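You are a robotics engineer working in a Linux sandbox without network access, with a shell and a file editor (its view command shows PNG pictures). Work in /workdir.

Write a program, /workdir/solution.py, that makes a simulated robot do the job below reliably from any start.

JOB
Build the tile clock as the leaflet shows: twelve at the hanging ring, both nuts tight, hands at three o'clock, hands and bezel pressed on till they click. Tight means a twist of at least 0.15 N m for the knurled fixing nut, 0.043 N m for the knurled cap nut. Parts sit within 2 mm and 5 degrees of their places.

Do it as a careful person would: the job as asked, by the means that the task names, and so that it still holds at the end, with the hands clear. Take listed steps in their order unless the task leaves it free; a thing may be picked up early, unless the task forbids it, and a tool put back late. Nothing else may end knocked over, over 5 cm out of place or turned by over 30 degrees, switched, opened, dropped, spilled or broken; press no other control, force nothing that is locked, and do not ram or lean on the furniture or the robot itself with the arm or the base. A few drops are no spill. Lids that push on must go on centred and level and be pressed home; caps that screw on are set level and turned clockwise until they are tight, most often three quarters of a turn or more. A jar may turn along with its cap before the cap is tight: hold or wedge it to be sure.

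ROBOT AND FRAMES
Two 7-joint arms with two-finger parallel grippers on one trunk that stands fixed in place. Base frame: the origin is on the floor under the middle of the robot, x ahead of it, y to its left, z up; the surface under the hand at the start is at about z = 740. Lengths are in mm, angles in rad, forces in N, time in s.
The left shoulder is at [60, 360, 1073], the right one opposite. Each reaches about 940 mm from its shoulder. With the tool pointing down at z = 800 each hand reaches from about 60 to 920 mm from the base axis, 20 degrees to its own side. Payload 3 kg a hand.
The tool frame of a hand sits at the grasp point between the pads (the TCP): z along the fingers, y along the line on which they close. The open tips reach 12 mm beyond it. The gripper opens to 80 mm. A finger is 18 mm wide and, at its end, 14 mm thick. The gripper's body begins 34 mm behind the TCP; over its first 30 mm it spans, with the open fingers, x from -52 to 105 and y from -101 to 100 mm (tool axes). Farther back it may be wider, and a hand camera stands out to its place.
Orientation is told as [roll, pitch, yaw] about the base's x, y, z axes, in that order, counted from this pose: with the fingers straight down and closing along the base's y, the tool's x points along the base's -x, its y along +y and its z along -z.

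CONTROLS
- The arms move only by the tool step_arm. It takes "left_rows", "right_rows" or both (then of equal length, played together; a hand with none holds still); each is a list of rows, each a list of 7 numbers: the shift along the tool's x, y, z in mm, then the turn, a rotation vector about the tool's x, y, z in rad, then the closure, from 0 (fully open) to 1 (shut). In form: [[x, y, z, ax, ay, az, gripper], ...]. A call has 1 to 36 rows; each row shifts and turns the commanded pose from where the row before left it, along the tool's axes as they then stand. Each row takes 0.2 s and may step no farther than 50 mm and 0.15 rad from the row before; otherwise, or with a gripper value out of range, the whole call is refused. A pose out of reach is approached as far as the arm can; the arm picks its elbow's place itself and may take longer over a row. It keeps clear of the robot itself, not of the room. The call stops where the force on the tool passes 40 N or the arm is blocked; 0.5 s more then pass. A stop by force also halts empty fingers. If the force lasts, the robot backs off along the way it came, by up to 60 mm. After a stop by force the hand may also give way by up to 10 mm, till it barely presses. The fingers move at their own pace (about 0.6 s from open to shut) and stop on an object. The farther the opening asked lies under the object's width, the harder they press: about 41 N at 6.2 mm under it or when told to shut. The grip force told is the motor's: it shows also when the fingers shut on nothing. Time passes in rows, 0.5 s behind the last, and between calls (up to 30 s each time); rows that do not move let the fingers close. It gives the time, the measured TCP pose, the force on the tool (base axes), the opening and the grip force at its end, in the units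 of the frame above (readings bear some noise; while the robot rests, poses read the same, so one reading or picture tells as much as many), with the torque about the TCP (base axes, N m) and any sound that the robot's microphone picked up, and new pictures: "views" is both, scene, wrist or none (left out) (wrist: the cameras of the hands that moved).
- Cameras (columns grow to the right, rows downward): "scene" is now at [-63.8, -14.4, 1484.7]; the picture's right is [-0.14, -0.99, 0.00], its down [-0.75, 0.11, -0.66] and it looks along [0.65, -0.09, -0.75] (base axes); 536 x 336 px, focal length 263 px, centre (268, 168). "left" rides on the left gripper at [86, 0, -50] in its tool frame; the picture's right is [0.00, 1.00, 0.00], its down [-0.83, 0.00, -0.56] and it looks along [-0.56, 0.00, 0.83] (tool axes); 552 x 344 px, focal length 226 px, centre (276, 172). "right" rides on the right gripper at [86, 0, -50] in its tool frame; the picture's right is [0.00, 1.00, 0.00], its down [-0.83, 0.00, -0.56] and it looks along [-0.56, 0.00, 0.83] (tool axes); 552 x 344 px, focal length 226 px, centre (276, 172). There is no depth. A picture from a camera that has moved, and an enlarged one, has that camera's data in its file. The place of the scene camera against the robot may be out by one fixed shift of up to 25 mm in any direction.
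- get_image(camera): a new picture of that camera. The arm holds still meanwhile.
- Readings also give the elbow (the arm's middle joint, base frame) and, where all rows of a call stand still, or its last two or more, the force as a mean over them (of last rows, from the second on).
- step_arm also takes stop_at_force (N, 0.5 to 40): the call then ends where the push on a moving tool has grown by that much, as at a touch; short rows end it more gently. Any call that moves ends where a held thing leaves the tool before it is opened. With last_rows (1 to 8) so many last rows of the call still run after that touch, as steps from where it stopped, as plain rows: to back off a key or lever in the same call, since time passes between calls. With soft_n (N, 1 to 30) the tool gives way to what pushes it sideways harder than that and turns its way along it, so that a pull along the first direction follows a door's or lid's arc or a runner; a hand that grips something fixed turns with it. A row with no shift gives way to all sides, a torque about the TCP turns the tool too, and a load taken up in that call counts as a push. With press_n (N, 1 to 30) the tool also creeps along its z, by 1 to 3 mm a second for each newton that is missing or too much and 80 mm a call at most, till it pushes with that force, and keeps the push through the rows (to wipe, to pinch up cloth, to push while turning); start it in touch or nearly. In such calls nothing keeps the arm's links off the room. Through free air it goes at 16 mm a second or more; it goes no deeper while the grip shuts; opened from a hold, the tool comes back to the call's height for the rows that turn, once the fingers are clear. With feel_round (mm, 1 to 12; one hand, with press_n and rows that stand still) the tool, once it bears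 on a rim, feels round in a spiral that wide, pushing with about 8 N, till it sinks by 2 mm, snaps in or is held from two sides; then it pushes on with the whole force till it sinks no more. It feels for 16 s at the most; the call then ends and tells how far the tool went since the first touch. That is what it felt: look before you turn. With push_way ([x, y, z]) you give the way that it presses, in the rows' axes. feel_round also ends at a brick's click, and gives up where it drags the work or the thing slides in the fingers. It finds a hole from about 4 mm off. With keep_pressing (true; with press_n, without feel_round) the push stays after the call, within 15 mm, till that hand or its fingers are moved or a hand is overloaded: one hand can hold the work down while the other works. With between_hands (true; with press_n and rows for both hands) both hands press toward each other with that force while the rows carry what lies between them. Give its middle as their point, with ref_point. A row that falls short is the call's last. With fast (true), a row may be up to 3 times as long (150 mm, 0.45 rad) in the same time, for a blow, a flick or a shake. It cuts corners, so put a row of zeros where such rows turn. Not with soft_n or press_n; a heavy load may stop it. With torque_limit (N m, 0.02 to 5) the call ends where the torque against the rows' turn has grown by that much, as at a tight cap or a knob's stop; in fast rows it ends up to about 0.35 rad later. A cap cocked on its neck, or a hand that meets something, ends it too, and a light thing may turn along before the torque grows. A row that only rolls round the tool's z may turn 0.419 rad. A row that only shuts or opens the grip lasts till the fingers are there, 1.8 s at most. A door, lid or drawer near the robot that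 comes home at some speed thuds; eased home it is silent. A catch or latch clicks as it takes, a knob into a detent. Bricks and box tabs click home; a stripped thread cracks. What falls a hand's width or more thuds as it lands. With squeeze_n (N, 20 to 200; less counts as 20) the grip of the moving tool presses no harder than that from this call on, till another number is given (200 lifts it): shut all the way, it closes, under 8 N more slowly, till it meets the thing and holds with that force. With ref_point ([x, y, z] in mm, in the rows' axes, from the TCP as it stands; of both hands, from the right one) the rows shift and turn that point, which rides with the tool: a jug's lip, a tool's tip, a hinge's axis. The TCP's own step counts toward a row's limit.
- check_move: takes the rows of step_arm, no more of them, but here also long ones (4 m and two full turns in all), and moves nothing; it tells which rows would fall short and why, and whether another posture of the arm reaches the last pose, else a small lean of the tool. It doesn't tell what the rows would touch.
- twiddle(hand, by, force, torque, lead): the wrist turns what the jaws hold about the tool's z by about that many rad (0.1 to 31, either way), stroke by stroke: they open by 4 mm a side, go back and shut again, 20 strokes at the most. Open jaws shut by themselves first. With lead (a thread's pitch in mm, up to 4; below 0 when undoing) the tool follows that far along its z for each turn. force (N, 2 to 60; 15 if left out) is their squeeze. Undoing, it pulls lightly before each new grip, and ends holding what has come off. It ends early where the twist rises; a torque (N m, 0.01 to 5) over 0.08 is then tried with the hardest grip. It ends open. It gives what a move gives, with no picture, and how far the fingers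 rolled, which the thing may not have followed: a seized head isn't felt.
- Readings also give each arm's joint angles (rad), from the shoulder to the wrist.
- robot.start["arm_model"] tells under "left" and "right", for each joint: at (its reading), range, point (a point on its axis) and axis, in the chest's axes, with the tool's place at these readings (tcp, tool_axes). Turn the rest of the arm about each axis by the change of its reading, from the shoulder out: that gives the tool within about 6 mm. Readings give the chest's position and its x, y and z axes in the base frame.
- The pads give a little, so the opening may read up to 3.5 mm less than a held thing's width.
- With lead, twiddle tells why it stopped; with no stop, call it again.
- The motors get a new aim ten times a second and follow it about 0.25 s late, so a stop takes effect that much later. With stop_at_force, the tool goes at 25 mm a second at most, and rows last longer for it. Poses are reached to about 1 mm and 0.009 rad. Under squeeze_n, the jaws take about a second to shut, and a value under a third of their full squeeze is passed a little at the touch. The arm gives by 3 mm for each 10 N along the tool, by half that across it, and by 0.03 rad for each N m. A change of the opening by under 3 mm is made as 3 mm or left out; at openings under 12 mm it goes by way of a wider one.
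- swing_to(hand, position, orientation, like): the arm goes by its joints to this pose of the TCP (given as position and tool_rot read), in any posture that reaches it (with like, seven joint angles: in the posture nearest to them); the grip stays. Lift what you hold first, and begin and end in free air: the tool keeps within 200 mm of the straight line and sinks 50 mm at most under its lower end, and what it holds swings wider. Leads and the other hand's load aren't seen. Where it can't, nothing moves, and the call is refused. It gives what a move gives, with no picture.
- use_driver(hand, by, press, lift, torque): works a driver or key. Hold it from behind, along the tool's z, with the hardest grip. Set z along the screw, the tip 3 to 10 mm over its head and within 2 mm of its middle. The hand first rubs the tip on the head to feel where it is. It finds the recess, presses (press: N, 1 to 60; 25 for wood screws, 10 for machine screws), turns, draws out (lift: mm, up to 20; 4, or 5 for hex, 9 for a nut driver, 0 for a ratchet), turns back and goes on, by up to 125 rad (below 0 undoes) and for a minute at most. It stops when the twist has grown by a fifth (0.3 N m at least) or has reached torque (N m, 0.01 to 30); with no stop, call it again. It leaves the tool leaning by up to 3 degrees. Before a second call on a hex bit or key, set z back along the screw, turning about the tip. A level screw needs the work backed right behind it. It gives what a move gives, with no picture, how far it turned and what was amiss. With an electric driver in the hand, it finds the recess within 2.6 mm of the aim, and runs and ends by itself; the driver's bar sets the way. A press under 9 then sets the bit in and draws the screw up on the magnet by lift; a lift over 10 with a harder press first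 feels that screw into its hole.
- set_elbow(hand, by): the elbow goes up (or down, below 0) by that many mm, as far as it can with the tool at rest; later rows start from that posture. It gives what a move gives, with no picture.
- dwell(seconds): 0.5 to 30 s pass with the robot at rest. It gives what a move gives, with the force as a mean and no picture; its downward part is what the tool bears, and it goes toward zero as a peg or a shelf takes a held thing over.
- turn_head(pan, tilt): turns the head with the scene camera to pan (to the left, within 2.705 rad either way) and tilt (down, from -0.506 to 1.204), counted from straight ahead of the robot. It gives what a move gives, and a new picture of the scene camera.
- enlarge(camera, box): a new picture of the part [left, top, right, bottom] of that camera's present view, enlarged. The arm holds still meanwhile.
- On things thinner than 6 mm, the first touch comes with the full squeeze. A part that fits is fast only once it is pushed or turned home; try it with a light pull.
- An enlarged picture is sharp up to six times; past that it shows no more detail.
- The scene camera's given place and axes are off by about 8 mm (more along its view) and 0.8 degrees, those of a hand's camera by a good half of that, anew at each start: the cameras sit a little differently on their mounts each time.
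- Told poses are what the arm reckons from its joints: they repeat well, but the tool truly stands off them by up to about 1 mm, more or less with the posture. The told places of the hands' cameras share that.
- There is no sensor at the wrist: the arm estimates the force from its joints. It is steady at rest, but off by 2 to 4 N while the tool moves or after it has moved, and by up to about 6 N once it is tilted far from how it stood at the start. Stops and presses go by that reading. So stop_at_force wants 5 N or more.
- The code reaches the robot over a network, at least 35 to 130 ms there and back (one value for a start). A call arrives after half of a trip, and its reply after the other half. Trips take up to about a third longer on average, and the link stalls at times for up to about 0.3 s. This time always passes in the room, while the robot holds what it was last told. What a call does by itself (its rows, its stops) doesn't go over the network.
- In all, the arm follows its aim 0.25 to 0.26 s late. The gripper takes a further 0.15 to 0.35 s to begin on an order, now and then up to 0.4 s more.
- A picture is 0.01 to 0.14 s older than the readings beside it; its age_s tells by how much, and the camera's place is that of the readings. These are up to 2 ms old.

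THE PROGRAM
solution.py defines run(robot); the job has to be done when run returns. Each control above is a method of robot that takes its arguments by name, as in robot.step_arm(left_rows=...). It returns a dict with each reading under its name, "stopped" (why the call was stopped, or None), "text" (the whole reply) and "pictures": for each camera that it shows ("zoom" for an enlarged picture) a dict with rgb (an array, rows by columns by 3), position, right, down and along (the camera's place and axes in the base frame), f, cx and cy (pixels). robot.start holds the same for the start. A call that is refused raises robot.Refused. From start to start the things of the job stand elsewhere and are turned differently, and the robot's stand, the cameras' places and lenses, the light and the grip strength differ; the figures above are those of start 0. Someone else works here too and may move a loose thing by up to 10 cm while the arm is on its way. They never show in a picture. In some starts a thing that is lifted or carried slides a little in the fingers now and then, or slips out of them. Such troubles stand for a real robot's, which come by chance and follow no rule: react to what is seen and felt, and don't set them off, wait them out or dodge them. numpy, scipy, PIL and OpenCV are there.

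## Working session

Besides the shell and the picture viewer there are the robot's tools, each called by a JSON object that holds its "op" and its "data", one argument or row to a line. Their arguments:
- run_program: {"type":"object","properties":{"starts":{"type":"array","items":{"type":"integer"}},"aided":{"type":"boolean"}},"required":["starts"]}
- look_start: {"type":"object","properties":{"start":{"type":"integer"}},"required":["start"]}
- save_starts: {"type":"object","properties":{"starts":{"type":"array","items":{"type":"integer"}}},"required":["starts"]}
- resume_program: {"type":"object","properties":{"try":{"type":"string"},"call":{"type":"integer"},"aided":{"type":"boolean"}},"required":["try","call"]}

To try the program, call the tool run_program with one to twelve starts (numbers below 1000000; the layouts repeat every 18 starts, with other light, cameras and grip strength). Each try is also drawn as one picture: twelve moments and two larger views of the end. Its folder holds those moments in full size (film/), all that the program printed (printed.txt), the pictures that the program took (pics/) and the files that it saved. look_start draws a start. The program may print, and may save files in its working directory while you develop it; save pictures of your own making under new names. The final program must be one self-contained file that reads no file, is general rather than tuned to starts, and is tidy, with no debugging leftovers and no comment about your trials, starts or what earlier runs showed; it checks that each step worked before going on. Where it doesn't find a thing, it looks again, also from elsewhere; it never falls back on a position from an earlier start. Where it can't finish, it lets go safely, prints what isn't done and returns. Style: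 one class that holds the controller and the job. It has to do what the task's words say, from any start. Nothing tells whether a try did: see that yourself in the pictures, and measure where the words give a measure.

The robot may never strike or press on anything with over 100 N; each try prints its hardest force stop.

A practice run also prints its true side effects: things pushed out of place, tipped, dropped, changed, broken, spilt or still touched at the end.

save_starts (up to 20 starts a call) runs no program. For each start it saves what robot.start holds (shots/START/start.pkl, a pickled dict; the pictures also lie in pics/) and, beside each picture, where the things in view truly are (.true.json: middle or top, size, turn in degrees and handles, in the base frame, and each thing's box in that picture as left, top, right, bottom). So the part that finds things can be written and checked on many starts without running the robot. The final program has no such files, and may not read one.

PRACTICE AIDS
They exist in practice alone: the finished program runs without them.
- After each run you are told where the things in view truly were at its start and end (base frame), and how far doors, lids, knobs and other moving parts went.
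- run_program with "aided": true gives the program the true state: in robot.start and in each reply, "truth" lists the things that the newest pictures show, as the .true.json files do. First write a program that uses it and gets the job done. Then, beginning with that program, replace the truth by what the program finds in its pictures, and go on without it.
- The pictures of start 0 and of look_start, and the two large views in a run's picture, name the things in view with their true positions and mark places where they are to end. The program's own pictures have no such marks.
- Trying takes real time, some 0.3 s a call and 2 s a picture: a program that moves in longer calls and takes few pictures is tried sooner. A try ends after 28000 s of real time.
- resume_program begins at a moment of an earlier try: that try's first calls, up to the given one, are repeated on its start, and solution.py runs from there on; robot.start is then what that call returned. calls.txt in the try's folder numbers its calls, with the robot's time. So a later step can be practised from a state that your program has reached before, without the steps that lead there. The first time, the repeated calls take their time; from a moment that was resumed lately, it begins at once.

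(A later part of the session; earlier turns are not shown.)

{"op": "run_program", "data": {
  "starts": [114,115,116,117,118,119,120,121,122,123,124,125]
}}

```text
start 114: the program ran to its end; ended at 1255 s after 718 calls; force stops 0; side effects: none; picture: runs/071_start114/film.png
truly, at the start (base frame, mm): round walnut clock case middle [602.0, -61.0, 770.0], turned -93.0 degrees; hour one tile middle [404.0, -183.0, 745.0], turned 32.0 degrees; hour two tile middle [590.0, -357.0, 745.0], turned -34.0 degrees; hour three tile middle [640.0, 123.0, 745.0], turned -110.0 degrees; hour four tile middle [629.0, -245.0, 745.0], turned -93.0 degrees; hour five tile middle [817.0, -306.0, 745.0], turned -85.0 degrees; hour six tile middle [744.0, 153.0, 745.0], turned -90.0 degrees; hour seven tile middle [709.0, -264.0, 745.0], turned -112.0 degrees; hour eight tile middle [724.0, 232.0, 745.0], turned 165.0 degrees; hour nine tile middle [693.0, -338.0, 745.0], turned 105.0 degrees; hour ten tile middle [496.0, 237.0, 745.0], turned 12.0 degrees; hour eleven tile middle [561.0, 112.0, 745.0], turned -71.0 degrees; hour twelve tile middle [574.0, 216.0, 745.0], turned -12.0 degrees; blue centre disc middle [558.0, 371.0, 760.0], turned -83.0 degrees; thick steel washer middle [557.0, 309.0, 758.0], turned -83.0 degrees; knurled fixing nut middle [605.0, 314.0, 757.0], turned -83.0 degrees
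truly, at the end (base frame, mm): round walnut clock case middle [599.0, -63.0, 770.0], turned -93.0 degrees; hour one tile middle [638.0, -98.0, 765.0], turned -123.0 degrees; hour two tile middle [613.0, -119.0, 765.0], turned -153.0 degrees; hour three tile middle [581.0, -126.0, 765.0], turned 177.0 degrees; hour four tile middle [549.0, -116.0, 765.0], turned 147.0 degrees; hour five tile middle [526.0, -92.0, 765.0], turned 117.0 degrees; hour six tile middle [519.0, -59.0, 765.0], turned 87.0 degrees; hour seven tile middle [529.0, -27.0, 765.0], turned 57.0 degrees; hour eight tile middle [554.0, -4.0, 765.0], turned 27.0 degrees; hour nine tile middle [587.0, 3.0, 765.0], turned -3.0 degrees; hour ten tile middle [618.0, -8.0, 765.0], turned -33.0 degrees; hour eleven tile middle [641.0, -32.0, 765.0], turned -63.0 degrees; hour twelve tile middle [648.0, -65.0, 765.0], turned -93.0 degrees; blue centre disc middle [583.0, -62.0, 768.0], turned -122.0 degrees; thick steel washer middle [584.0, -62.0, 773.0], turned 176.0 degrees; knurled fixing nut middle [583.0, -62.0, 778.0], turned 147.0 degrees
III: stopped in row 8 (left hand): the held thing left the tool; the commanded pose is now the measured one
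The clock is built.

start 115: the program ran to its end; ended at 1326 s after 728 calls; force stops 1, the hardest at 40 N; side effects: none; picture: runs/071_start115/film.png
truly, at the start (base frame, mm): round walnut clock case middle [623.0, -71.0, 770.0], turned -96.0 degrees; hour one tile middle [444.0, -198.0, 745.0], turned -106.0 degrees; hour two tile middle [451.0, -332.0, 745.0], turned -74.0 degrees; hour three tile middle [675.0, 102.0, 745.0], turned -70.0 degrees; hour four tile middle [600.0, -237.0, 745.0], turned -109.0 degrees; hour five tile middle [838.0, -284.0, 745.0], turned -62.0 degrees; hour six tile middle [766.0, 106.0, 745.0], turned 58.0 degrees; hour seven tile middle [689.0, -245.0, 745.0], turned -90.0 degrees; hour eight tile middle [729.0, 219.0, 745.0], turned 65.0 degrees; hour nine tile middle [616.0, -356.0, 745.0], turned 173.0 degrees; hour ten tile middle [378.0, 75.0, 745.0], turned -87.0 degrees; hour eleven tile middle [593.0, 104.0, 745.0], turned -79.0 degrees; hour twelve tile middle [587.0, 224.0, 745.0], turned 146.0 degrees; blue centre disc middle [488.0, 383.0, 760.0], turned -95.0 degrees; thick steel washer middle [475.0, 322.0, 758.0], turned -95.0 degrees; knurled fixing nut middle [523.0, 318.0, 757.0], turned -95.0 degrees
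truly, at the end (base frame, mm): round walnut clock case middle [618.0, -73.0, 770.0], turned -95.0 degrees; hour one tile middle [655.0, -109.0, 765.0], turned -125.0 degrees; hour two tile middle [629.0, -130.0, 765.0], turned -155.0 degrees; hour three tile middle [597.0, -136.0, 765.0], turned 175.0 degrees; hour four tile middle [565.0, -124.0, 765.0], turned 145.0 degrees; hour five tile middle [544.0, -99.0, 765.0], turned 115.0 degrees; hour six tile middle [538.0, -65.0, 765.0], turned 85.0 degrees; hour seven tile middle [550.0, -34.0, 765.0], turned 55.0 degrees; hour eight tile middle [576.0, -13.0, 765.0], turned 25.0 degrees; hour nine tile middle [608.0, -7.0, 765.0], turned -5.0 degrees; hour ten tile middle [640.0, -19.0, 765.0], turned -35.0 degrees; hour eleven tile middle [661.0, -45.0, 765.0], turned -65.0 degrees; hour twelve tile middle [667.0, -78.0, 765.0], turned -95.0 degrees; blue centre disc middle [602.0, -72.0, 768.0], turned -125.0 degrees; thick steel washer middle [603.0, -72.0, 773.0], turned 173.0 degrees; knurled fixing nut middle [602.0, -72.0, 778.0], turned 160.0 degrees
VIII: the VIII is not where it was
The clock is built.

start 116: the program ran to its end; ended at 1424 s after 833 calls; force stops 0; side effects: none; picture: runs/071_start116/film.png
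truly, at the start (base frame, mm): round walnut clock case middle [648.0, -58.0, 770.0], turned -89.0 degrees; hour one tile middle [444.0, -120.0, 745.0], turned 27.0 degrees; hour two tile middle [540.0, -441.0, 745.0], turned 56.0 degrees; hour three tile middle [644.0, 110.0, 745.0], turned -95.0 degrees; hour four tile middle [633.0, -226.0, 745.0], turned -126.0 degrees; hour five tile middle [852.0, -346.0, 745.0], turned -21.0 degrees; hour six tile middle [738.0, 99.0, 745.0], turned -76.0 degrees; hour seven tile middle [719.0, -240.0, 745.0], turned -63.0 degrees; hour eight tile middle [742.0, 178.0, 745.0], turned -92.0 degrees; hour nine tile middle [646.0, -354.0, 745.0], turned -80.0 degrees; hour ten tile middle [365.0, 27.0, 745.0], turned 43.0 degrees; hour eleven tile middle [466.0, -20.0, 745.0], turned -66.0 degrees; hour twelve tile middle [666.0, 188.0, 745.0], turned -119.0 degrees; blue centre disc middle [602.0, 328.0, 760.0], turned -74.0 degrees; thick steel washer middle [612.0, 266.0, 758.0], turned -74.0 degrees; knurled fixing nut middle [658.0, 280.0, 757.0], turned -74.0 degrees
truly, at the end (base frame, mm): round walnut clock case middle [647.0, -11.0, 770.0], turned -89.0 degrees; hour one tile middle [688.0, -43.0, 765.0], turned -119.0 degrees; hour two tile middle [664.0, -67.0, 765.0], turned -149.0 degrees; hour three tile middle [632.0, -76.0, 765.0], turned -179.0 degrees; hour four tile middle [599.0, -67.0, 765.0], turned 151.0 degrees; hour five tile middle [575.0, -44.0, 765.0], turned 121.0 degrees; hour six tile middle [566.0, -12.0, 765.0], turned 91.0 degrees; hour seven tile middle [575.0, 21.0, 765.0], turned 61.0 degrees; hour eight tile middle [598.0, 45.0, 765.0], turned 31.0 degrees; hour nine tile middle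 [630.0, 53.0, 765.0], turned 1.0 degrees; hour ten tile middle [663.0, 45.0, 765.0], turned -30.0 degrees; hour eleven tile middle [687.0, 22.0, 765.0], turned -59.0 degrees; hour twelve tile middle [696.0, -11.0, 765.0], turned -89.0 degrees; blue centre disc middle [631.0, -11.0, 768.0], turned -119.0 degrees; thick steel washer middle [632.0, -12.0, 773.0], turned -158.0 degrees; knurled fixing nut middle [631.0, -11.0, 778.0], turned 163.0 degrees
IX: stopped in row 13 (right hand): the held thing left the tool; the commanded pose is now the measured one
II: stopped in row 16 (right hand): the held thing left the tool; the commanded pose is now the measured one
The clock is built.

start 117: the program ran to its end; ended at 1409 s after 752 calls; force stops 0; side effects: none; picture: runs/071_start117/film.png
truly, at the start (base frame, mm): round walnut clock case middle [746.0, -56.0, 770.0], turned -92.0 degrees; hour one tile middle [563.0, -222.0, 745.0], turned -88.0 degrees; hour two tile middle [575.0, -304.0, 745.0], turned 88.0 degrees; hour three tile middle [747.0, 125.0, 745.0], turned -100.0 degrees; hour four tile middle [755.0, -234.0, 745.0], turned -122.0 degrees; hour five tile middle [851.0, -373.0, 745.0], turned -72.0 degrees; hour six tile middle [826.0, 113.0, 745.0], turned -65.0 degrees; hour seven tile middle [861.0, -248.0, 745.0], turned -88.0 degrees; hour eight tile middle [827.0, 208.0, 745.0], turned -121.0 degrees; hour nine tile middle [739.0, -324.0, 745.0], turned -68.0 degrees; hour ten tile middle [544.0, 177.0, 745.0], turned -62.0 degrees; hour eleven tile middle [510.0, 44.0, 745.0], turned 91.0 degrees; hour twelve tile middle [676.0, 105.0, 745.0], turned -88.0 degrees; blue centre disc middle [757.0, 355.0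, 760.0], turned -75.0 degrees; thick steel washer middle [766.0, 293.0, 758.0], turned -75.0 degrees; knurled fixing nut middle [812.0, 306.0, 757.0], turned -75.0 degrees
truly, at the end (base frame, mm): round walnut clock case middle [718.0, -57.0, 770.0], turned -93.0 degrees; hour one tile middle [757.0, -91.0, 765.0], turned -123.0 degrees; hour two tile middle [731.0, -114.0, 765.0], turned -153.0 degrees; hour three tile middle [699.0, -122.0, 765.0], turned 177.0 degrees; hour four tile middle [667.0, -111.0, 765.0], turned 147.0 degrees; hour five tile middle [645.0, -86.0, 765.0], turned 117.0 degrees; hour six tile middle [637.0, -53.0, 765.0], turned 87.0 degrees; hour seven tile middle [647.0, -21.0, 765.0], turned 57.0 degrees; hour eight tile middle [672.0, 1.0, 765.0], turned 27.0 degrees; hour nine tile middle [705.0, 8.0, 765.0], turned -2.0 degrees; hour ten tile middle [737.0, -2.0, 765.0], turned -33.0 degrees; hour eleven tile middle [760.0, -27.0, 765.0], turned -63.0 degrees; hour twelve tile middle [767.0, -59.0, 765.0], turned -93.0 degrees; blue centre disc middle [702.0, -56.0, 768.0], turned -119.0 degrees; thick steel washer middle [702.0, -57.0, 773.0], turned 175.0 degrees; knurled fixing nut middle [702.0, -56.0, 778.0], turned 126.0 degrees
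The clock is built.

start 118: the program ran to its end; ended at 1349 s after 789 calls; force stops 0; side effects: none; picture: runs/071_start118/film.png
truly, at the start (base frame, mm): round walnut clock case middle [601.0, -78.0, 770.0], turned -95.0 degrees; hour one tile middle [486.0, -270.0, 745.0], turned 71.0 degrees; hour two tile middle [540.0, -368.0, 745.0], turned 92.0 degrees; hour three tile middle [595.0, 123.0, 745.0], turned 44.0 degrees; hour four tile middle [584.0, -259.0, 745.0], turned -90.0 degrees; hour five tile middle [731.0, -339.0, 745.0], turned -49.0 degrees; hour six tile middle [731.0, 111.0, 745.0], turned 9.0 degrees; hour seven tile middle [694.0, -243.0, 745.0], turned -88.0 degrees; hour eight tile middle [746.0, 201.0, 745.0], turned 134.0 degrees; hour nine tile middle [616.0, -390.0, 745.0], turned 97.0 degrees; hour ten tile middle [504.0, 219.0, 745.0], turned -6.0 degrees; hour eleven tile middle [410.0, 85.0, 745.0], turned 175.0 degrees; hour twelve tile middle [635.0, 218.0, 745.0], turned -134.0 degrees; blue centre disc middle [622.0, 387.0, 760.0], turned -100.0 degrees; thick steel washer middle [603.0, 327.0, 758.0], turned -100.0 degrees; knurled fixing nut middle [650.0, 319.0, 757.0], turned -100.0 degrees
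truly, at the end (base frame, mm): round walnut clock case middle [576.0, -36.0, 770.0], turned -95.0 degrees; hour one tile middle [613.0, -72.0, 765.0], turned -125.0 degrees; hour two tile middle [588.0, -93.0, 765.0], turned -155.0 degrees; hour three tile middle [555.0, -99.0, 765.0], turned 175.0 degrees; hour four tile middle [523.0, -88.0, 765.0], turned 145.0 degrees; hour five tile middle [501.0, -62.0, 765.0], turned 115.0 degrees; hour six tile middle [496.0, -29.0, 765.0], turned 85.0 degrees; hour seven tile middle [507.0, 2.0, 765.0], turned 55.0 degrees; hour eight tile middle [532.0, 24.0, 765.0], turned 24.0 degrees; hour nine tile middle [566.0, 29.0, 765.0], turned -5.0 degrees; hour ten tile middle [598.0, 18.0, 765.0], turned -35.0 degrees; hour eleven tile middle [619.0, -8.0, 765.0], turned -64.0 degrees; hour twelve tile middle [625.0, -41.0, 765.0], turned -95.0 degrees; blue centre disc middle [560.0, -35.0, 768.0], turned -126.0 degrees; thick steel washer middle [560.0, -35.0, 773.0], turned 173.0 degrees; knurled fixing nut middle [560.0, -35.0, 778.0], turned 156.0 degrees
VII: stopped in row 11 (right hand): the held thing left the tool; the commanded pose is now the measured one
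The clock is built.

start 119: the program ran to its end; ended at 1356 s after 755 calls; force stops 0; side effects: none; picture: runs/071_start119/film.png
truly, at the start (base frame, mm): round walnut clock case middle [581.0, -67.0, 770.0], turned -87.0 degrees; hour one tile middle [553.0, -252.0, 745.0], turned -74.0 degrees; hour two tile middle [435.0, -314.0, 745.0], turned -176.0 degrees; hour three tile middle [644.0, 92.0, 745.0], turned -93.0 degrees; hour four tile middle [645.0, -247.0, 745.0], turned -119.0 degrees; hour five tile middle [721.0, -336.0, 745.0], turned 3.0 degrees; hour six tile middle [743.0, 109.0, 745.0], turned -46.0 degrees; hour seven tile middle [736.0, -225.0, 745.0], turned -107.0 degrees; hour eight tile middle [837.0, 190.0, 745.0], turned 60.0 degrees; hour nine tile middle [606.0, -341.0, 745.0], turned -88.0 degrees; hour ten tile middle [560.0, 190.0, 745.0], turned -107.0 degrees; hour eleven tile middle [537.0, 112.0, 745.0], turned -42.0 degrees; hour twelve tile middle [655.0, 187.0, 745.0], turned -114.0 degrees; blue centre disc middle [584.0, 329.0, 760.0], turned -82.0 degrees; thick steel washer middle [584.0, 267.0, 758.0], turned -82.0 degrees; knurled fixing nut middle [632.0, 273.0, 757.0], turned -82.0 degrees
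truly, at the end (base frame, mm): round walnut clock case middle [580.0, -68.0, 770.0], turned -88.0 degrees; hour one tile middle [621.0, -99.0, 765.0], turned -117.0 degrees; hour two tile middle [599.0, -123.0, 765.0], turned -147.0 degrees; hour three tile middle [567.0, -134.0, 765.0], turned -178.0 degrees; hour four tile middle [534.0, -126.0, 765.0], turned 152.0 degrees; hour five tile middle [509.0, -104.0, 765.0], turned 122.0 degrees; hour six tile middle [499.0, -72.0, 765.0], turned 92.0 degrees; hour seven tile middle [506.0, -38.0, 765.0], turned 62.0 degrees; hour eight tile middle [529.0, -14.0, 765.0], turned 32.0 degrees; hour nine tile middle [561.0, -4.0, 765.0], turned 3.0 degrees; hour ten tile middle [594.0, -12.0, 765.0], turned -28.0 degrees; hour eleven tile middle [619.0, -34.0, 765.0], turned -58.0 degrees; hour twelve tile middle [628.0, -66.0, 765.0], turned -88.0 degrees; blue centre disc middle [563.0, -69.0, 768.0], turned -117.0 degrees; thick steel washer middle [564.0, -69.0, 773.0], turned 180.0 degrees; knurled fixing nut middle [564.0, -69.0, 778.0], turned 161.0 degrees
bezel: the bezel does not sit right
The clock is built.

start 120: the program ran to its end; ended at 1480 s after 788 calls; force stops 0; side effects: none; picture: runs/071_start120/film.png
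truly, at the start (base frame, mm): round walnut clock case middle [707.0, -3.0, 770.0], turned -88.0 degrees; hour one tile middle [600.0, -164.0, 745.0], turned -77.0 degrees; hour two tile middle [519.0, -229.0, 745.0], turned -71.0 degrees; hour three tile middle [705.0, 199.0, 745.0], turned -88.0 degrees; hour four tile middle [701.0, -180.0, 745.0], turned -136.0 degrees; hour five tile middle [878.0, -314.0, 745.0], turned 4.0 degrees; hour six tile middle [777.0, 153.0, 745.0], turned -89.0 degrees; hour seven tile middle [820.0, -185.0, 745.0], turned -103.0 degrees; hour eight tile middle [872.0, 253.0, 745.0], turned 55.0 degrees; hour nine tile middle [703.0, -266.0, 745.0], turned -66.0 degrees; hour ten tile middle [613.0, 165.0, 745.0], turned -34.0 degrees; hour eleven tile middle [523.0, 151.0, 745.0], turned -53.0 degrees; hour twelve tile middle [654.0, 272.0, 745.0], turned -95.0 degrees; blue centre disc middle [696.0, 442.0, 760.0], turned -98.0 degrees; thick steel washer middle [680.0, 381.0, 758.0], turned -98.0 degrees; knurled fixing nut middle [728.0, 375.0, 757.0], turned -98.0 degrees
truly, at the end (base frame, mm): round walnut clock case middle [706.0, -3.0, 770.0], turned -88.0 degrees; hour one tile middle [748.0, -34.0, 765.0], turned -118.0 degrees; hour two tile middle [724.0, -59.0, 765.0], turned -149.0 degrees; hour three tile middle [692.0, -69.0, 765.0], turned -179.0 degrees; hour four tile middle [660.0, -61.0, 765.0], turned 152.0 degrees; hour five tile middle [635.0, -37.0, 765.0], turned 122.0 degrees; hour six tile middle [626.0, -6.0, 765.0], turned 92.0 degrees; hour seven tile middle [633.0, 27.0, 765.0], turned 62.0 degrees; hour eight tile middle [656.0, 51.0, 765.0], turned 32.0 degrees; hour nine tile middle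 [689.0, 61.0, 765.0], turned 2.0 degrees; hour ten tile middle [721.0, 53.0, 765.0], turned -28.0 degrees; hour eleven tile middle [746.0, 30.0, 765.0], turned -58.0 degrees; hour twelve tile middle [755.0, -2.0, 765.0], turned -88.0 degrees; blue centre disc middle [690.0, -4.0, 768.0], turned -114.0 degrees; thick steel washer middle [690.0, -4.0, 773.0], turned -180.0 degrees; knurled fixing nut middle [690.0, -4.0, 778.0], turned 163.0 degrees
III: the III is not where it was
VIII: stopped in row 2 (left hand): the held thing left the tool; the commanded pose is now the measured one
The clock is built.

start 121: the program ran to its end; ended at 1344 s after 724 calls; force stops 0; side effects: none; picture: runs/071_start121/film.png
truly, at the start (base frame, mm): round walnut clock case middle [590.0, -72.0, 770.0], turned -83.0 degrees; hour one tile middle [509.0, -278.0, 745.0], turned 100.0 degrees; hour two tile middle [533.0, -343.0, 745.0], turned -91.0 degrees; hour three tile middle [648.0, 139.0, 745.0], turned -72.0 degrees; hour four tile middle [638.0, -240.0, 745.0], turned -115.0 degrees; hour five tile middle [725.0, -338.0, 745.0], turned -71.0 degrees; hour six tile middle [762.0, 120.0, 745.0], turned -73.0 degrees; hour seven tile middle [731.0, -248.0, 745.0], turned -79.0 degrees; hour eight tile middle [840.0, 185.0, 745.0], turned 7.0 degrees; hour nine tile middle [633.0, -333.0, 745.0], turned -75.0 degrees; hour ten tile middle [397.0, 148.0, 745.0], turned -148.0 degrees; hour eleven tile middle [497.0, 113.0, 745.0], turned -65.0 degrees; hour twelve tile middle [588.0, 233.0, 745.0], turned 163.0 degrees; blue centre disc middle [625.0, 394.0, 760.0], turned -98.0 degrees; thick steel washer middle [609.0, 334.0, 758.0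], turned -98.0 degrees; knurled fixing nut middle [656.0, 327.0, 757.0], turned -98.0 degrees
truly, at the end (base frame, mm): round walnut clock case middle [588.0, -70.0, 770.0], turned -83.0 degrees; hour one tile middle [632.0, -97.0, 765.0], turned -113.0 degrees; hour two tile middle [612.0, -124.0, 765.0], turned -143.0 degrees; hour three tile middle [581.0, -136.0, 765.0], turned -173.0 degrees; hour four tile middle [547.0, -131.0, 765.0], turned 157.0 degrees; hour five tile middle [521.0, -111.0, 765.0], turned 127.0 degrees; hour six tile middle [508.0, -80.0, 765.0], turned 97.0 degrees; hour seven tile middle [513.0, -47.0, 765.0], turned 67.0 degrees; hour eight tile middle [533.0, -21.0, 765.0], turned 37.0 degrees; hour nine tile middle [564.0, -8.0, 765.0], turned 7.0 degrees; hour ten tile middle [598.0, -13.0, 765.0], turned -23.0 degrees; hour eleven tile middle [624.0, -33.0, 765.0], turned -53.0 degrees; hour twelve tile middle [636.0, -64.0, 765.0], turned -83.0 degrees; blue centre disc middle [572.0, -72.0, 768.0], turned -113.0 degrees; thick steel washer middle [573.0, -72.0, 773.0], turned -175.0 degrees; knurled fixing nut middle [572.0, -72.0, 778.0], turned 131.0 degrees
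The clock is built.

start 122: the program ran to its end; ended at 1329 s after 720 calls; force stops 0; side effects: none; picture: runs/071_start122/film.png
truly, at the start (base frame, mm): round walnut clock case middle [624.0, -57.0, 770.0], turned -86.0 degrees; hour one tile middle [568.0, -224.0, 745.0], turned -111.0 degrees; hour two tile middle [481.0, -273.0, 745.0], turned -109.0 degrees; hour three tile middle [632.0, 123.0, 745.0], turned 91.0 degrees; hour four tile middle [650.0, -228.0, 745.0], turned -102.0 degrees; hour five tile middle [728.0, -308.0, 745.0], turned -64.0 degrees; hour six tile middle [771.0, 109.0, 745.0], turned -80.0 degrees; hour seven tile middle [752.0, -231.0, 745.0], turned 116.0 degrees; hour eight tile middle [727.0, 192.0, 745.0], turned 131.0 degrees; hour nine tile middle [643.0, -342.0, 745.0], turned -90.0 degrees; hour ten tile middle [424.0, 239.0, 745.0], turned -177.0 degrees; hour eleven tile middle [465.0, 112.0, 745.0], turned -178.0 degrees; hour twelve tile middle [604.0, 189.0, 745.0], turned -82.0 degrees; blue centre disc middle [636.0, 369.0, 760.0], turned -103.0 degrees; thick steel washer middle [614.0, 310.0, 758.0], turned -103.0 degrees; knurled fixing nut middle [661.0, 299.0, 757.0], turned -103.0 degrees
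truly, at the end (base frame, mm): round walnut clock case middle [625.0, -58.0, 770.0], turned -86.0 degrees; hour one tile middle [668.0, -87.0, 765.0], turned -116.0 degrees; hour two tile middle [646.0, -112.0, 765.0], turned -146.0 degrees; hour three tile middle [614.0, -123.0, 765.0], turned -175.0 degrees; hour four tile middle [581.0, -117.0, 765.0], turned 154.0 degrees; hour five tile middle [556.0, -95.0, 765.0], turned 124.0 degrees; hour six tile middle [545.0, -64.0, 765.0], turned 94.0 degrees; hour seven tile middle [551.0, -31.0, 765.0], turned 64.0 degrees; hour eight tile middle [572.0, -6.0, 765.0], turned 34.0 degrees; hour nine tile middle [604.0, 6.0, 765.0], turned 4.0 degrees; hour ten tile middle [637.0, -1.0, 765.0], turned -26.0 degrees; hour eleven tile middle [663.0, -23.0, 765.0], turned -56.0 degrees; hour twelve tile middle [674.0, -54.0, 765.0], turned -86.0 degrees; blue centre disc middle [609.0, -59.0, 768.0], turned -115.0 degrees; thick steel washer middle [609.0, -58.0, 773.0], turned -177.0 degrees; knurled fixing nut middle [609.0, -59.0, 778.0], turned 170.0 degrees
The clock is built.

start 123: the program ran to its end; ended at 1318 s after 769 calls; force stops 0; side effects: none; picture: runs/071_start123/film.png
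truly, at the start (base frame, mm): round walnut clock case middle [664.0, -76.0, 770.0], turned -86.0 degrees; hour one tile middle [419.0, -197.0, 745.0], turned 70.0 degrees; hour two tile middle [455.0, -353.0, 745.0], turned -165.0 degrees; hour three tile middle [649.0, 100.0, 745.0], turned -97.0 degrees; hour four tile middle [569.0, -254.0, 745.0], turned -159.0 degrees; hour five tile middle [698.0, -311.0, 745.0], turned 50.0 degrees; hour six tile middle [752.0, 131.0, 745.0], turned -79.0 degrees; hour seven tile middle [706.0, -237.0, 745.0], turned -97.0 degrees; hour eight tile middle [753.0, 241.0, 745.0], turned -45.0 degrees; hour nine tile middle [589.0, -362.0, 745.0], turned -20.0 degrees; hour ten tile middle [453.0, 219.0, 745.0], turned -97.0 degrees; hour eleven tile middle [452.0, 76.0, 745.0], turned 110.0 degrees; hour twelve tile middle [668.0, 199.0, 745.0], turned 176.0 degrees; blue centre disc middle [495.0, 366.0, 760.0], turned -77.0 degrees; thick steel washer middle [501.0, 304.0, 758.0], turned -77.0 degrees; knurled fixing nut middle [548.0, 315.0, 757.0], turned -77.0 degrees
truly, at the end (base frame, mm): round walnut clock case middle [663.0, -76.0, 770.0], turned -86.0 degrees; hour one tile middle [705.0, -106.0, 765.0], turned -116.0 degrees; hour two tile middle [683.0, -131.0, 765.0], turned -146.0 degrees; hour three tile middle [652.0, -141.0, 765.0], turned -176.0 degrees; hour four tile middle [619.0, -135.0, 765.0], turned 154.0 degrees; hour five tile middle [594.0, -112.0, 765.0], turned 124.0 degrees; hour six tile middle [583.0, -81.0, 765.0], turned 94.0 degrees; hour seven tile middle [590.0, -48.0, 765.0], turned 64.0 degrees; hour eight tile middle [612.0, -23.0, 765.0], turned 34.0 degrees; hour nine tile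 middle [644.0, -12.0, 765.0], turned 4.0 degrees; hour ten tile middle [676.0, -19.0, 765.0], turned -26.0 degrees; hour eleven tile middle [701.0, -41.0, 765.0], turned -56.0 degrees; hour twelve tile middle [712.0, -73.0, 765.0], turned -86.0 degrees; blue centre disc middle [648.0, -77.0, 768.0], turned -115.0 degrees; thick steel washer middle [648.0, -77.0, 773.0], turned -178.0 degrees; knurled fixing nut middle [647.0, -77.0, 778.0], turned 170.0 degrees
bezel: the bezel does not sit right
The clock is built.

start 124: the program ran to its end; ended at 1307 s after 755 calls; force stops 1, the hardest at 40 N; side effects: none; picture: runs/071_start124/film.png
truly, at the start (base frame, mm): round walnut clock case middle [649.0, -64.0, 770.0], turned -84.0 degrees; hour one tile middle [519.0, -230.0, 745.0], turned -134.0 degrees; hour two tile middle [439.0, -400.0, 745.0], turned -14.0 degrees; hour three tile middle [603.0, 104.0, 745.0], turned -77.0 degrees; hour four tile middle [635.0, -235.0, 745.0], turned -119.0 degrees; hour five tile middle [840.0, -306.0, 745.0], turned 179.0 degrees; hour six tile middle [707.0, 98.0, 745.0], turned -82.0 degrees; hour seven tile middle [751.0, -234.0, 745.0], turned -76.0 degrees; hour eight tile middle [684.0, 224.0, 745.0], turned 106.0 degrees; hour nine tile middle [730.0, -338.0, 745.0], turned 100.0 degrees; hour ten tile middle [467.0, 174.0, 745.0], turned -126.0 degrees; hour eleven tile middle [424.0, 35.0, 745.0], turned 127.0 degrees; hour twelve tile middle [592.0, 218.0, 745.0], turned -26.0 degrees; blue centre disc middle [503.0, 365.0, 760.0], turned -71.0 degrees; thick steel washer middle [515.0, 304.0, 758.0], turned -71.0 degrees; knurled fixing nut middle [561.0, 319.0, 757.0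], turned -71.0 degrees
truly, at the end (base frame, mm): round walnut clock case middle [648.0, -62.0, 770.0], turned -84.0 degrees; hour one tile middle [691.0, -90.0, 765.0], turned -114.0 degrees; hour two tile middle [670.0, -116.0, 765.0], turned -144.0 degrees; hour three tile middle [639.0, -128.0, 765.0], turned -174.0 degrees; hour four tile middle [606.0, -123.0, 765.0], turned 156.0 degrees; hour five tile middle [580.0, -102.0, 765.0], turned 126.0 degrees; hour six tile middle [568.0, -70.0, 765.0], turned 96.0 degrees; hour seven tile middle [574.0, -37.0, 765.0], turned 66.0 degrees; hour eight tile middle [595.0, -11.0, 765.0], turned 36.0 degrees; hour nine tile middle [626.0, 1.0, 765.0], turned 6.0 degrees; hour ten tile middle [659.0, -5.0, 765.0], turned -24.0 degrees; hour eleven tile middle [686.0, -26.0, 765.0], turned -54.0 degrees; hour twelve tile middle [697.0, -58.0, 765.0], turned -84.0 degrees; blue centre disc middle [633.0, -64.0, 768.0], turned -113.0 degrees; thick steel washer middle [633.0, -64.0, 773.0], turned -177.0 degrees; knurled fixing nut middle [633.0, -64.0, 778.0], turned 147.0 degrees
VI: the VI is not where it was
The clock is built.

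start 125: the program ran to its end; ended at 1702 s after 943 calls; force stops 0; side effects: none; picture: runs/071_start125/film.png
truly, at the start (base frame, mm): round walnut clock case middle [785.0, -92.0, 770.0], turned -88.0 degrees; hour one tile middle [627.0, -259.0, 745.0], turned -17.0 degrees; hour two tile middle [603.0, -359.0, 745.0], turned -103.0 degrees; hour three tile middle [755.0, 106.0, 745.0], turned -94.0 degrees; hour four tile middle [744.0, -257.0, 745.0], turned -122.0 degrees; hour five tile middle [897.0, -362.0, 745.0], turned 54.0 degrees; hour six tile middle [849.0, 119.0, 745.0], turned -80.0 degrees; hour seven tile middle [829.0, -280.0, 745.0], turned -83.0 degrees; hour eight tile middle [843.0, 200.0, 745.0], turned 43.0 degrees; hour nine tile middle [712.0, -362.0, 745.0], turned 74.0 degrees; hour ten tile middle [536.0, 209.0, 745.0], turned 16.0 degrees; hour eleven tile middle [581.0, 9.0, 745.0], turned -34.0 degrees; hour twelve tile middle [729.0, 179.0, 745.0], turned -79.0 degrees; blue centre disc middle [714.0, 362.0, 760.0], turned -85.0 degrees; thick steel washer middle [711.0, 300.0, 758.0], turned -85.0 degrees; knurled fixing nut middle [759.0, 304.0, 757.0], turned -85.0 degrees
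truly, at the end (base frame, mm): round walnut clock case middle [718.0, -67.0, 770.0], turned -88.0 degrees; hour one tile middle [759.0, -98.0, 765.0], turned -118.0 degrees; hour two tile middle [736.0, -122.0, 765.0], turned -148.0 degrees; hour three tile middle [705.0, -133.0, 765.0], turned -178.0 degrees; hour four tile middle [672.0, -125.0, 765.0], turned 152.0 degrees; hour five tile middle [647.0, -102.0, 765.0], turned 122.0 degrees; hour six tile middle [637.0, -70.0, 765.0], turned 92.0 degrees; hour seven tile middle [645.0, -37.0, 765.0], turned 62.0 degrees; hour eight tile middle [668.0, -13.0, 765.0], turned 32.0 degrees; hour nine tile middle [700.0, -3.0, 765.0], turned 2.0 degrees; hour ten tile middle [732.0, -11.0, 765.0], turned -28.0 degrees; hour eleven tile middle [757.0, -33.0, 765.0], turned -58.0 degrees; hour twelve tile middle [767.0, -66.0, 765.0], turned -88.0 degrees; blue centre disc middle [702.0, -68.0, 768.0], turned -118.0 degrees; knurled fixing nut middle [702.0, -68.0, 778.0], turned 164.0 degrees; short spade hand middle [703.0, -88.0, 786.0], turned -88.0 degrees
VI: stopped in row 9 (right hand): the held thing left the tool; the commanded pose is now the measured one
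VI: stopped in row 7 (right hand): the held thing left the tool; the commanded pose is now the measured one
VIII: stopped in row 11 (left hand): the held thing left the tool; the commanded pose is now the measured one
hour hand: the hour hand is not where it was
The clock is built.
```

```bash
cd /workdir && cp clock.py tmp/clock_run071.py && python3 tmp/chk.py 071 && ls runs/071_start119
```

```text
071_start114 dial 0.89 (590.7 -54.4 767.7|-2.6|0.3 0.0) ['hour 0.65 -0.3 deg', 'minu 0.73 -1.9 deg']
071_start115 dial 0.91 (601.0 -72.0 761.7|-5.4|0.3 -0.0) ['hour 0.70 -0.6 deg', 'minu 0.73 0.9 deg']
071_start116 dial 0.89 (624.9 -21.8 756.9|0.7|0.0 -0.1) ['hour 0.64 1.0 deg', 'minu 0.68 0.6 deg']
071_start117 dial 0.84 (704.1 -53.0 759.8|-3.1|-0.1 0.1) ['hour 0.62 -0.7 deg', 'minu 0.64 -0.7 deg']
071_start118 dial 0.91 (559.6 -31.4 763.4|-5.0|0.4 0.0) ['hour 0.64 -0.1 deg', 'minu 0.68 -1.0 deg']
071_start119 dial 0.94 (564.9 -72.4 763.0|2.0|0.2 -0.5) ['hour 0.66 0.1 deg', 'minu 0.62 1.4 deg']
071_start120 dial 0.93 (698.1 -7.2 770.1|1.8|0.5 -0.5) ['hour 0.70 -0.4 deg', 'minu 0.72 -0.5 deg']
071_start121 dial 0.94 (576.3 -74.1 765.6|6.9|-0.2 0.7) ['hour 0.72 -0.2 deg', 'minu 0.63 0.7 deg']
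071_start122 dial 0.88 (612.6 -63.4 758.8|4.2|0.3 -0.4) ['hour 0.69 -0.2 deg', 'minu 0.66 -0.3 deg']
071_start123 dial 0.96 (648.3 -74.7 777.4|4.0|-0.0 -0.1) ['hour 0.55 -0.3 deg', 'minu 0.58 -0.9 deg']
071_start124 dial 0.94 (635.8 -61.4 767.0|5.2|0.0 -0.1) ['hour 0.55 -0.5 deg', 'minu 0.58 -0.6 deg']
071_start125 dial 0.88 (707.2 -63.4 758.3|2.2|0.0 -0.0) ['hour 0.65 0.4 deg', 'minu 0.60 0.3 deg']
calls.txt
film
film.png
pics
printed.txt
solution.py
```

View /workdir/tmp/a.png

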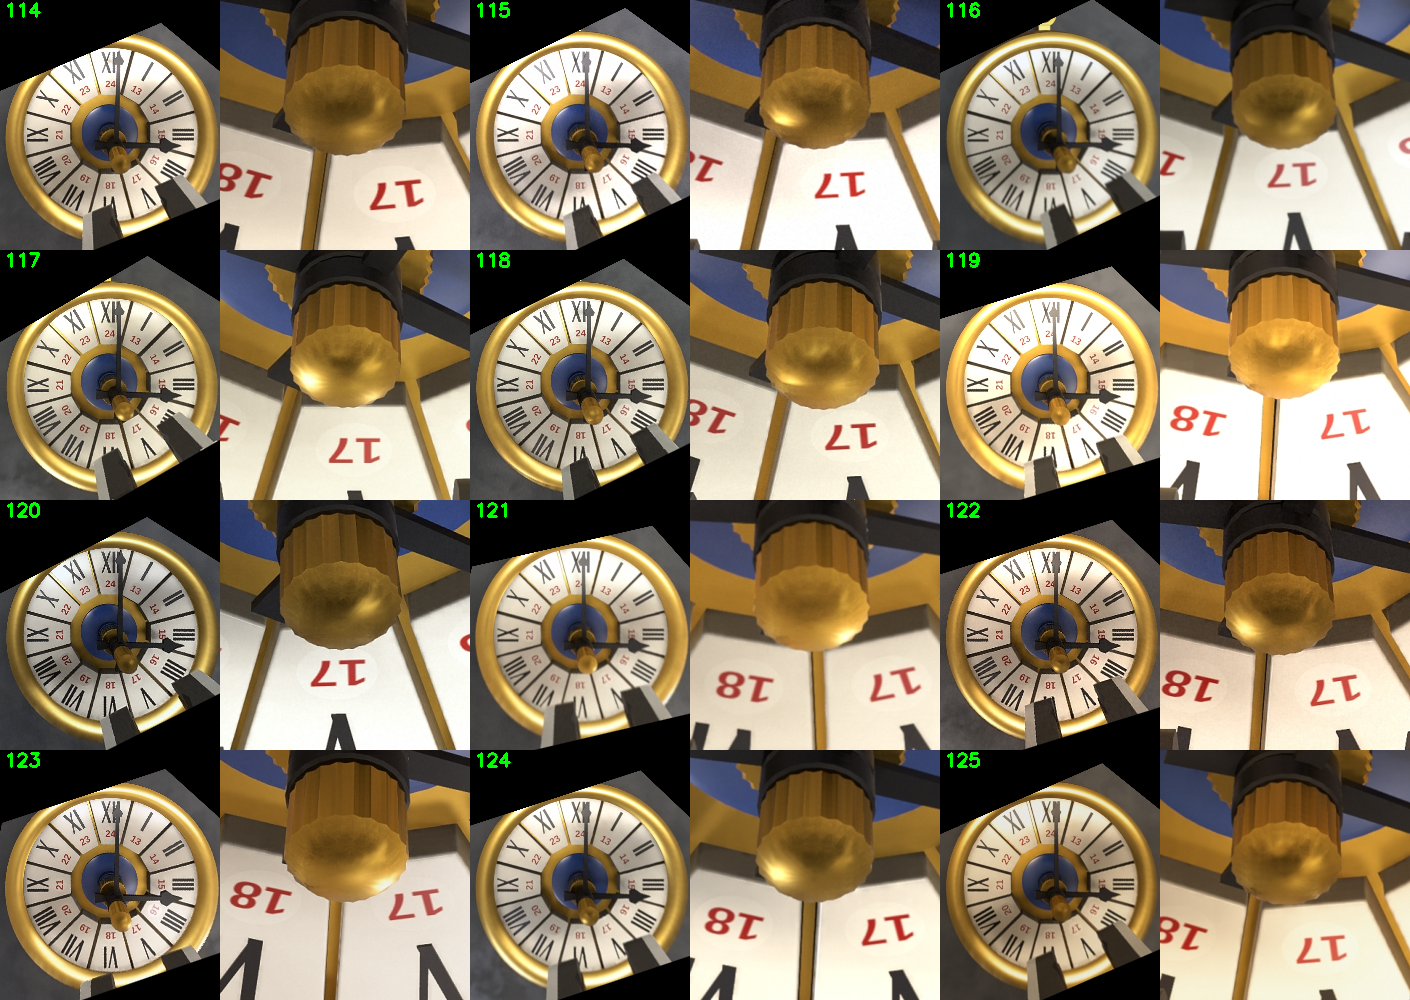

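```bash
cd /workdir && head -c 1500 runs/071_start119/calls.txt; echo; grep -n "click" runs/071_start119/calls.txt | head; grep -n "def " clock.py | sed -n 1,200p
```

```text
1 1.1 s swing_to
2 2.6 s swing_to
3 3.9 s swing_to
4 5.7 s swing_to
5 5.8 s get_image
6 6.0 s enlarge
7 9.4 s swing_to
8 11.0 s swing_to
9 12.0 s step_arm
10 13.5 s swing_to
11 15.6 s swing_to
12 16.9 s swing_to
13 17.0 s enlarge
14 21.5 s swing_to
15 21.6 s enlarge
16 27.0 s swing_to
17 27.1 s enlarge
18 29.4 s swing_to
19 29.5 s enlarge
20 33.1 s swing_to
21 33.2 s enlarge
22 35.1 s swing_to
23 35.2 s enlarge
24 37.0 s swing_to
25 39.1 s swing_to
26 41.3 s swing_to
27 42.4 s step_arm
28 43.7 s swing_to
29 45.8 s swing_to
30 47.2 s swing_to
31 47.3 s enlarge
32 51.8 s swing_to
33 51.9 s enlarge
34 57.3 s swing_to
35 57.4 s enlarge
36 59.4 s swing_to
37 59.5 s enlarge
38 63.0 s swing_to
39 63.1 s enlarge
40 64.9 s swing_to
41 65.2 s enlarge
42 66.9 s swing_to
43 68.0 s swing_to
44 69.1 s swing_to
45 69.2 s get_image
46 70.0 s enlarge
47 70.3 s enlarge
48 70.8 s enlarge
49 71.0 s enlarge
50 71.1 s enlarge
51 71.3 s enlarge
52 71.5 s enlarge
53 73.2 s swing_to
54 74.6 s swing_to
55 74.7 s get_image
56 74.9 s enlarge
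57 75.4 s enlarge
58 75.6 s enlarge
59 75.8 s enlarge
60 76.0 s enlarge
61 77.3 s swing_to
62 78.8 s swing_to
63 80.5 s swing_to
64 80.6 s get_image
65 80.8 s enlarge
66 81.3 s enlarge
67 81.5 s enlarge
68 81.7 s enlarge
69 81.8 s enlarge
70 82.1 s enlarge
71 82.2 s enlarge
72 83.9 s swing_to
73 85.4 s swing_to
74 85.5 s get_image
75 86.0 s enlarge
76 86.2 s enlarge
77 86.5 s enlarge
78 86.7 s enlarge
79 88.0 s swing_to
80 89.3 s swing_to
81 89.5 s get_image
82 90.0
42:def frame(x=0.0, y=0.0, z=0.0, yaw=0.0):
47:def twist(six):
54:def untwist(pose):
58:def carry(pose, points):
62:def wrap(angle):
66:def heading(pose):
70:def turns(count):
74:def upright(x, y, z, yaw=0.0, lean=0.0):
79:def at_height(pose, z):
83:def level(pose):
87:def tilt(pose):
91:def resting(name, pose):
98:def apart(a, b):
102:def surest(fits, margin=0.0):
109:def grid(xs, ys, zs):
115:def line_edges(a, b, z, spacing, drop=0.0):
125:def polygon_edges(corners, z, spacing, drop=0.0):
130:def circle_edges(radius, z, drop=0.0, count=48, sign=1):
135:def moved(pose, edges):
140:def wedge(inner, outer, gap):
146:def strokes(numeral):
157:def inked(numeral, points):
162:def numeral_edges(numeral):
167:def pointer_edges(bore, half_outline):
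175:def thing(edges, colour, yaws, body=None, grain=3.0, **more):
181:def tile(hour):
193:def spindle_part(edges, rest, seat, catch, width, top, tips, hour=None, **more):
205:def tint(radius, z, least, most):
267:def hand_boxes(opening):
289:    def __init__(self, robot):
308:    def act(self, control, **args):
315:    def tool(self):
321:    def table(self):
325:    def opening(self):
329:    def shoulder(hand):
332:    def bearing(self, hand, pose):
336:    def wrist_turn(self, hand, pose):
340:    def reach(self, hand, pose):
347:    def everything(self):
350:    def obstacles(self, without=(), above=0.0):
356:    def clearance(pose, opening, obstacles, load=None):
365:    def grounded(self, pose, opening):
371:    def strain(self, hand, pose, opening, obstacles):
381:    def between(self, start, goal, step):
391:    def play(self, steps, **options):
395:    def stay(self, count, **options):
398:    def move(self, *goals, step=45.0, **options):
410:    def go(self, *goals, **options):
415:    def off_table(self, pose):
419:    def lower(self, goal, force=7):
424:    def sink(self, depth):
432:    def rise(self):
437:    def settle(self, goal, point=(0, 0, 0)):
447:    def posture(self, pose):
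461:    def swing(self, pose):
468:    def travel(self, goal):
484:    def convey(self, goal):
491:        def lowest(pose):
500:    def jaws(self, opening, squeeze=200):
504:    def park(self):
509:    def use(self, hand):
515:    def nearer_hand(self, pose):
520:    def look(self, points=None, margin=0.0):
542:    def look_at(self, name, pose, margin):
545:    def covered(self, view, solids):
554:    def project(view, points):
559:    def sample(view, colour, uv):
564:    def search(self, view, shape, pose, half):
588:    def match(self, view, shape, pose, span):
617:    def misses(self, view, pose, matched):
623:    def softened(misses, scale):
626:    def fit(self, views, shape, pose, slack, spans=(3, 1.5, 0.7)):
636:            def misses(x):
646:    def spot(self, view, name, guess, half, astray=False):
654:    def identify(self, view, kind, pose):
676:    def landmark(self):
680:    def dial(self, view, case):
695:    def fit_case(self, view, guess, spans=(2.5, 1.2, 0.7)):
702:    def sweep_dial(self, view, guess):
709:    def spot_case(self, view, guess):
718:    def recognise(self, kind, guess, astray):
725:    def scan(self, wanted, astray=False, near=None):
759:    def off_sight(view, target, point):
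764:    def find(self, wanted, astray=False):
773:    def viewpoint(self, middle, turn, lean, back, above):
785:    def pinpoint(self, name, least=0.5):
804:    def look_round(self, name, place, closely):
814:    def seek(self, name):
836:    def calibrate(self):
849:        def misses(x):
861:    def track_case(self):
879:    def balks(self, pose):
884:    def distrust(self, pose):
889:    def plan(self, name, source, target):
905:    def seat(self, name):
908:    def riders(self, name):
915:    def room(self, name, above=0.0):
920:    def slide_goal(self, name, strain, farthest):
934:    def slide(self, name, spot):
964:    def glance(self, name):
975:    def note(self, name, pose):
981:    def spare_reach(self, case):
988:    def draw_case_near(self):
992:    def draw_case_from(self, name):
998:        def strain(spot):
1011:    def free_spots(self, name):
1017:    def bring(self, name):
1042:    def set_down(self, pose):
1049:    def holds(self, name):
1052:    def pick(self, name, grip):
1083:    def check_load(self, hanging=True):
1104:    def fit_on_seat(self, view, name, seat):
1120:    def release(self):
1125:    def offer(self, seat):
1132:        def gap():
1154:    def measure(self, name, least):
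1169:    def askew(self, name):
1173:    def sits(self, name, height):
1180:    def confirm(self, name, height):
1184:    def screw(self, name):
1189:        def take_up(height):
1217:    def touches(self, name):
1227:    def grip_for(self, name):
1230:    def press(self, name):
1250:    def fetch(self, name):
1266:    def true_up(self, name):
1285:    def aim(self, name):
1303:    def install(self, name):
1323:    def let_go(self):
1340:    def recover(self, name):
1352:    def survey(self):
1361:    def complete(self, name):
1376:    def withdraw(self):
1383:    def build(self):
1392:def run(robot):
```

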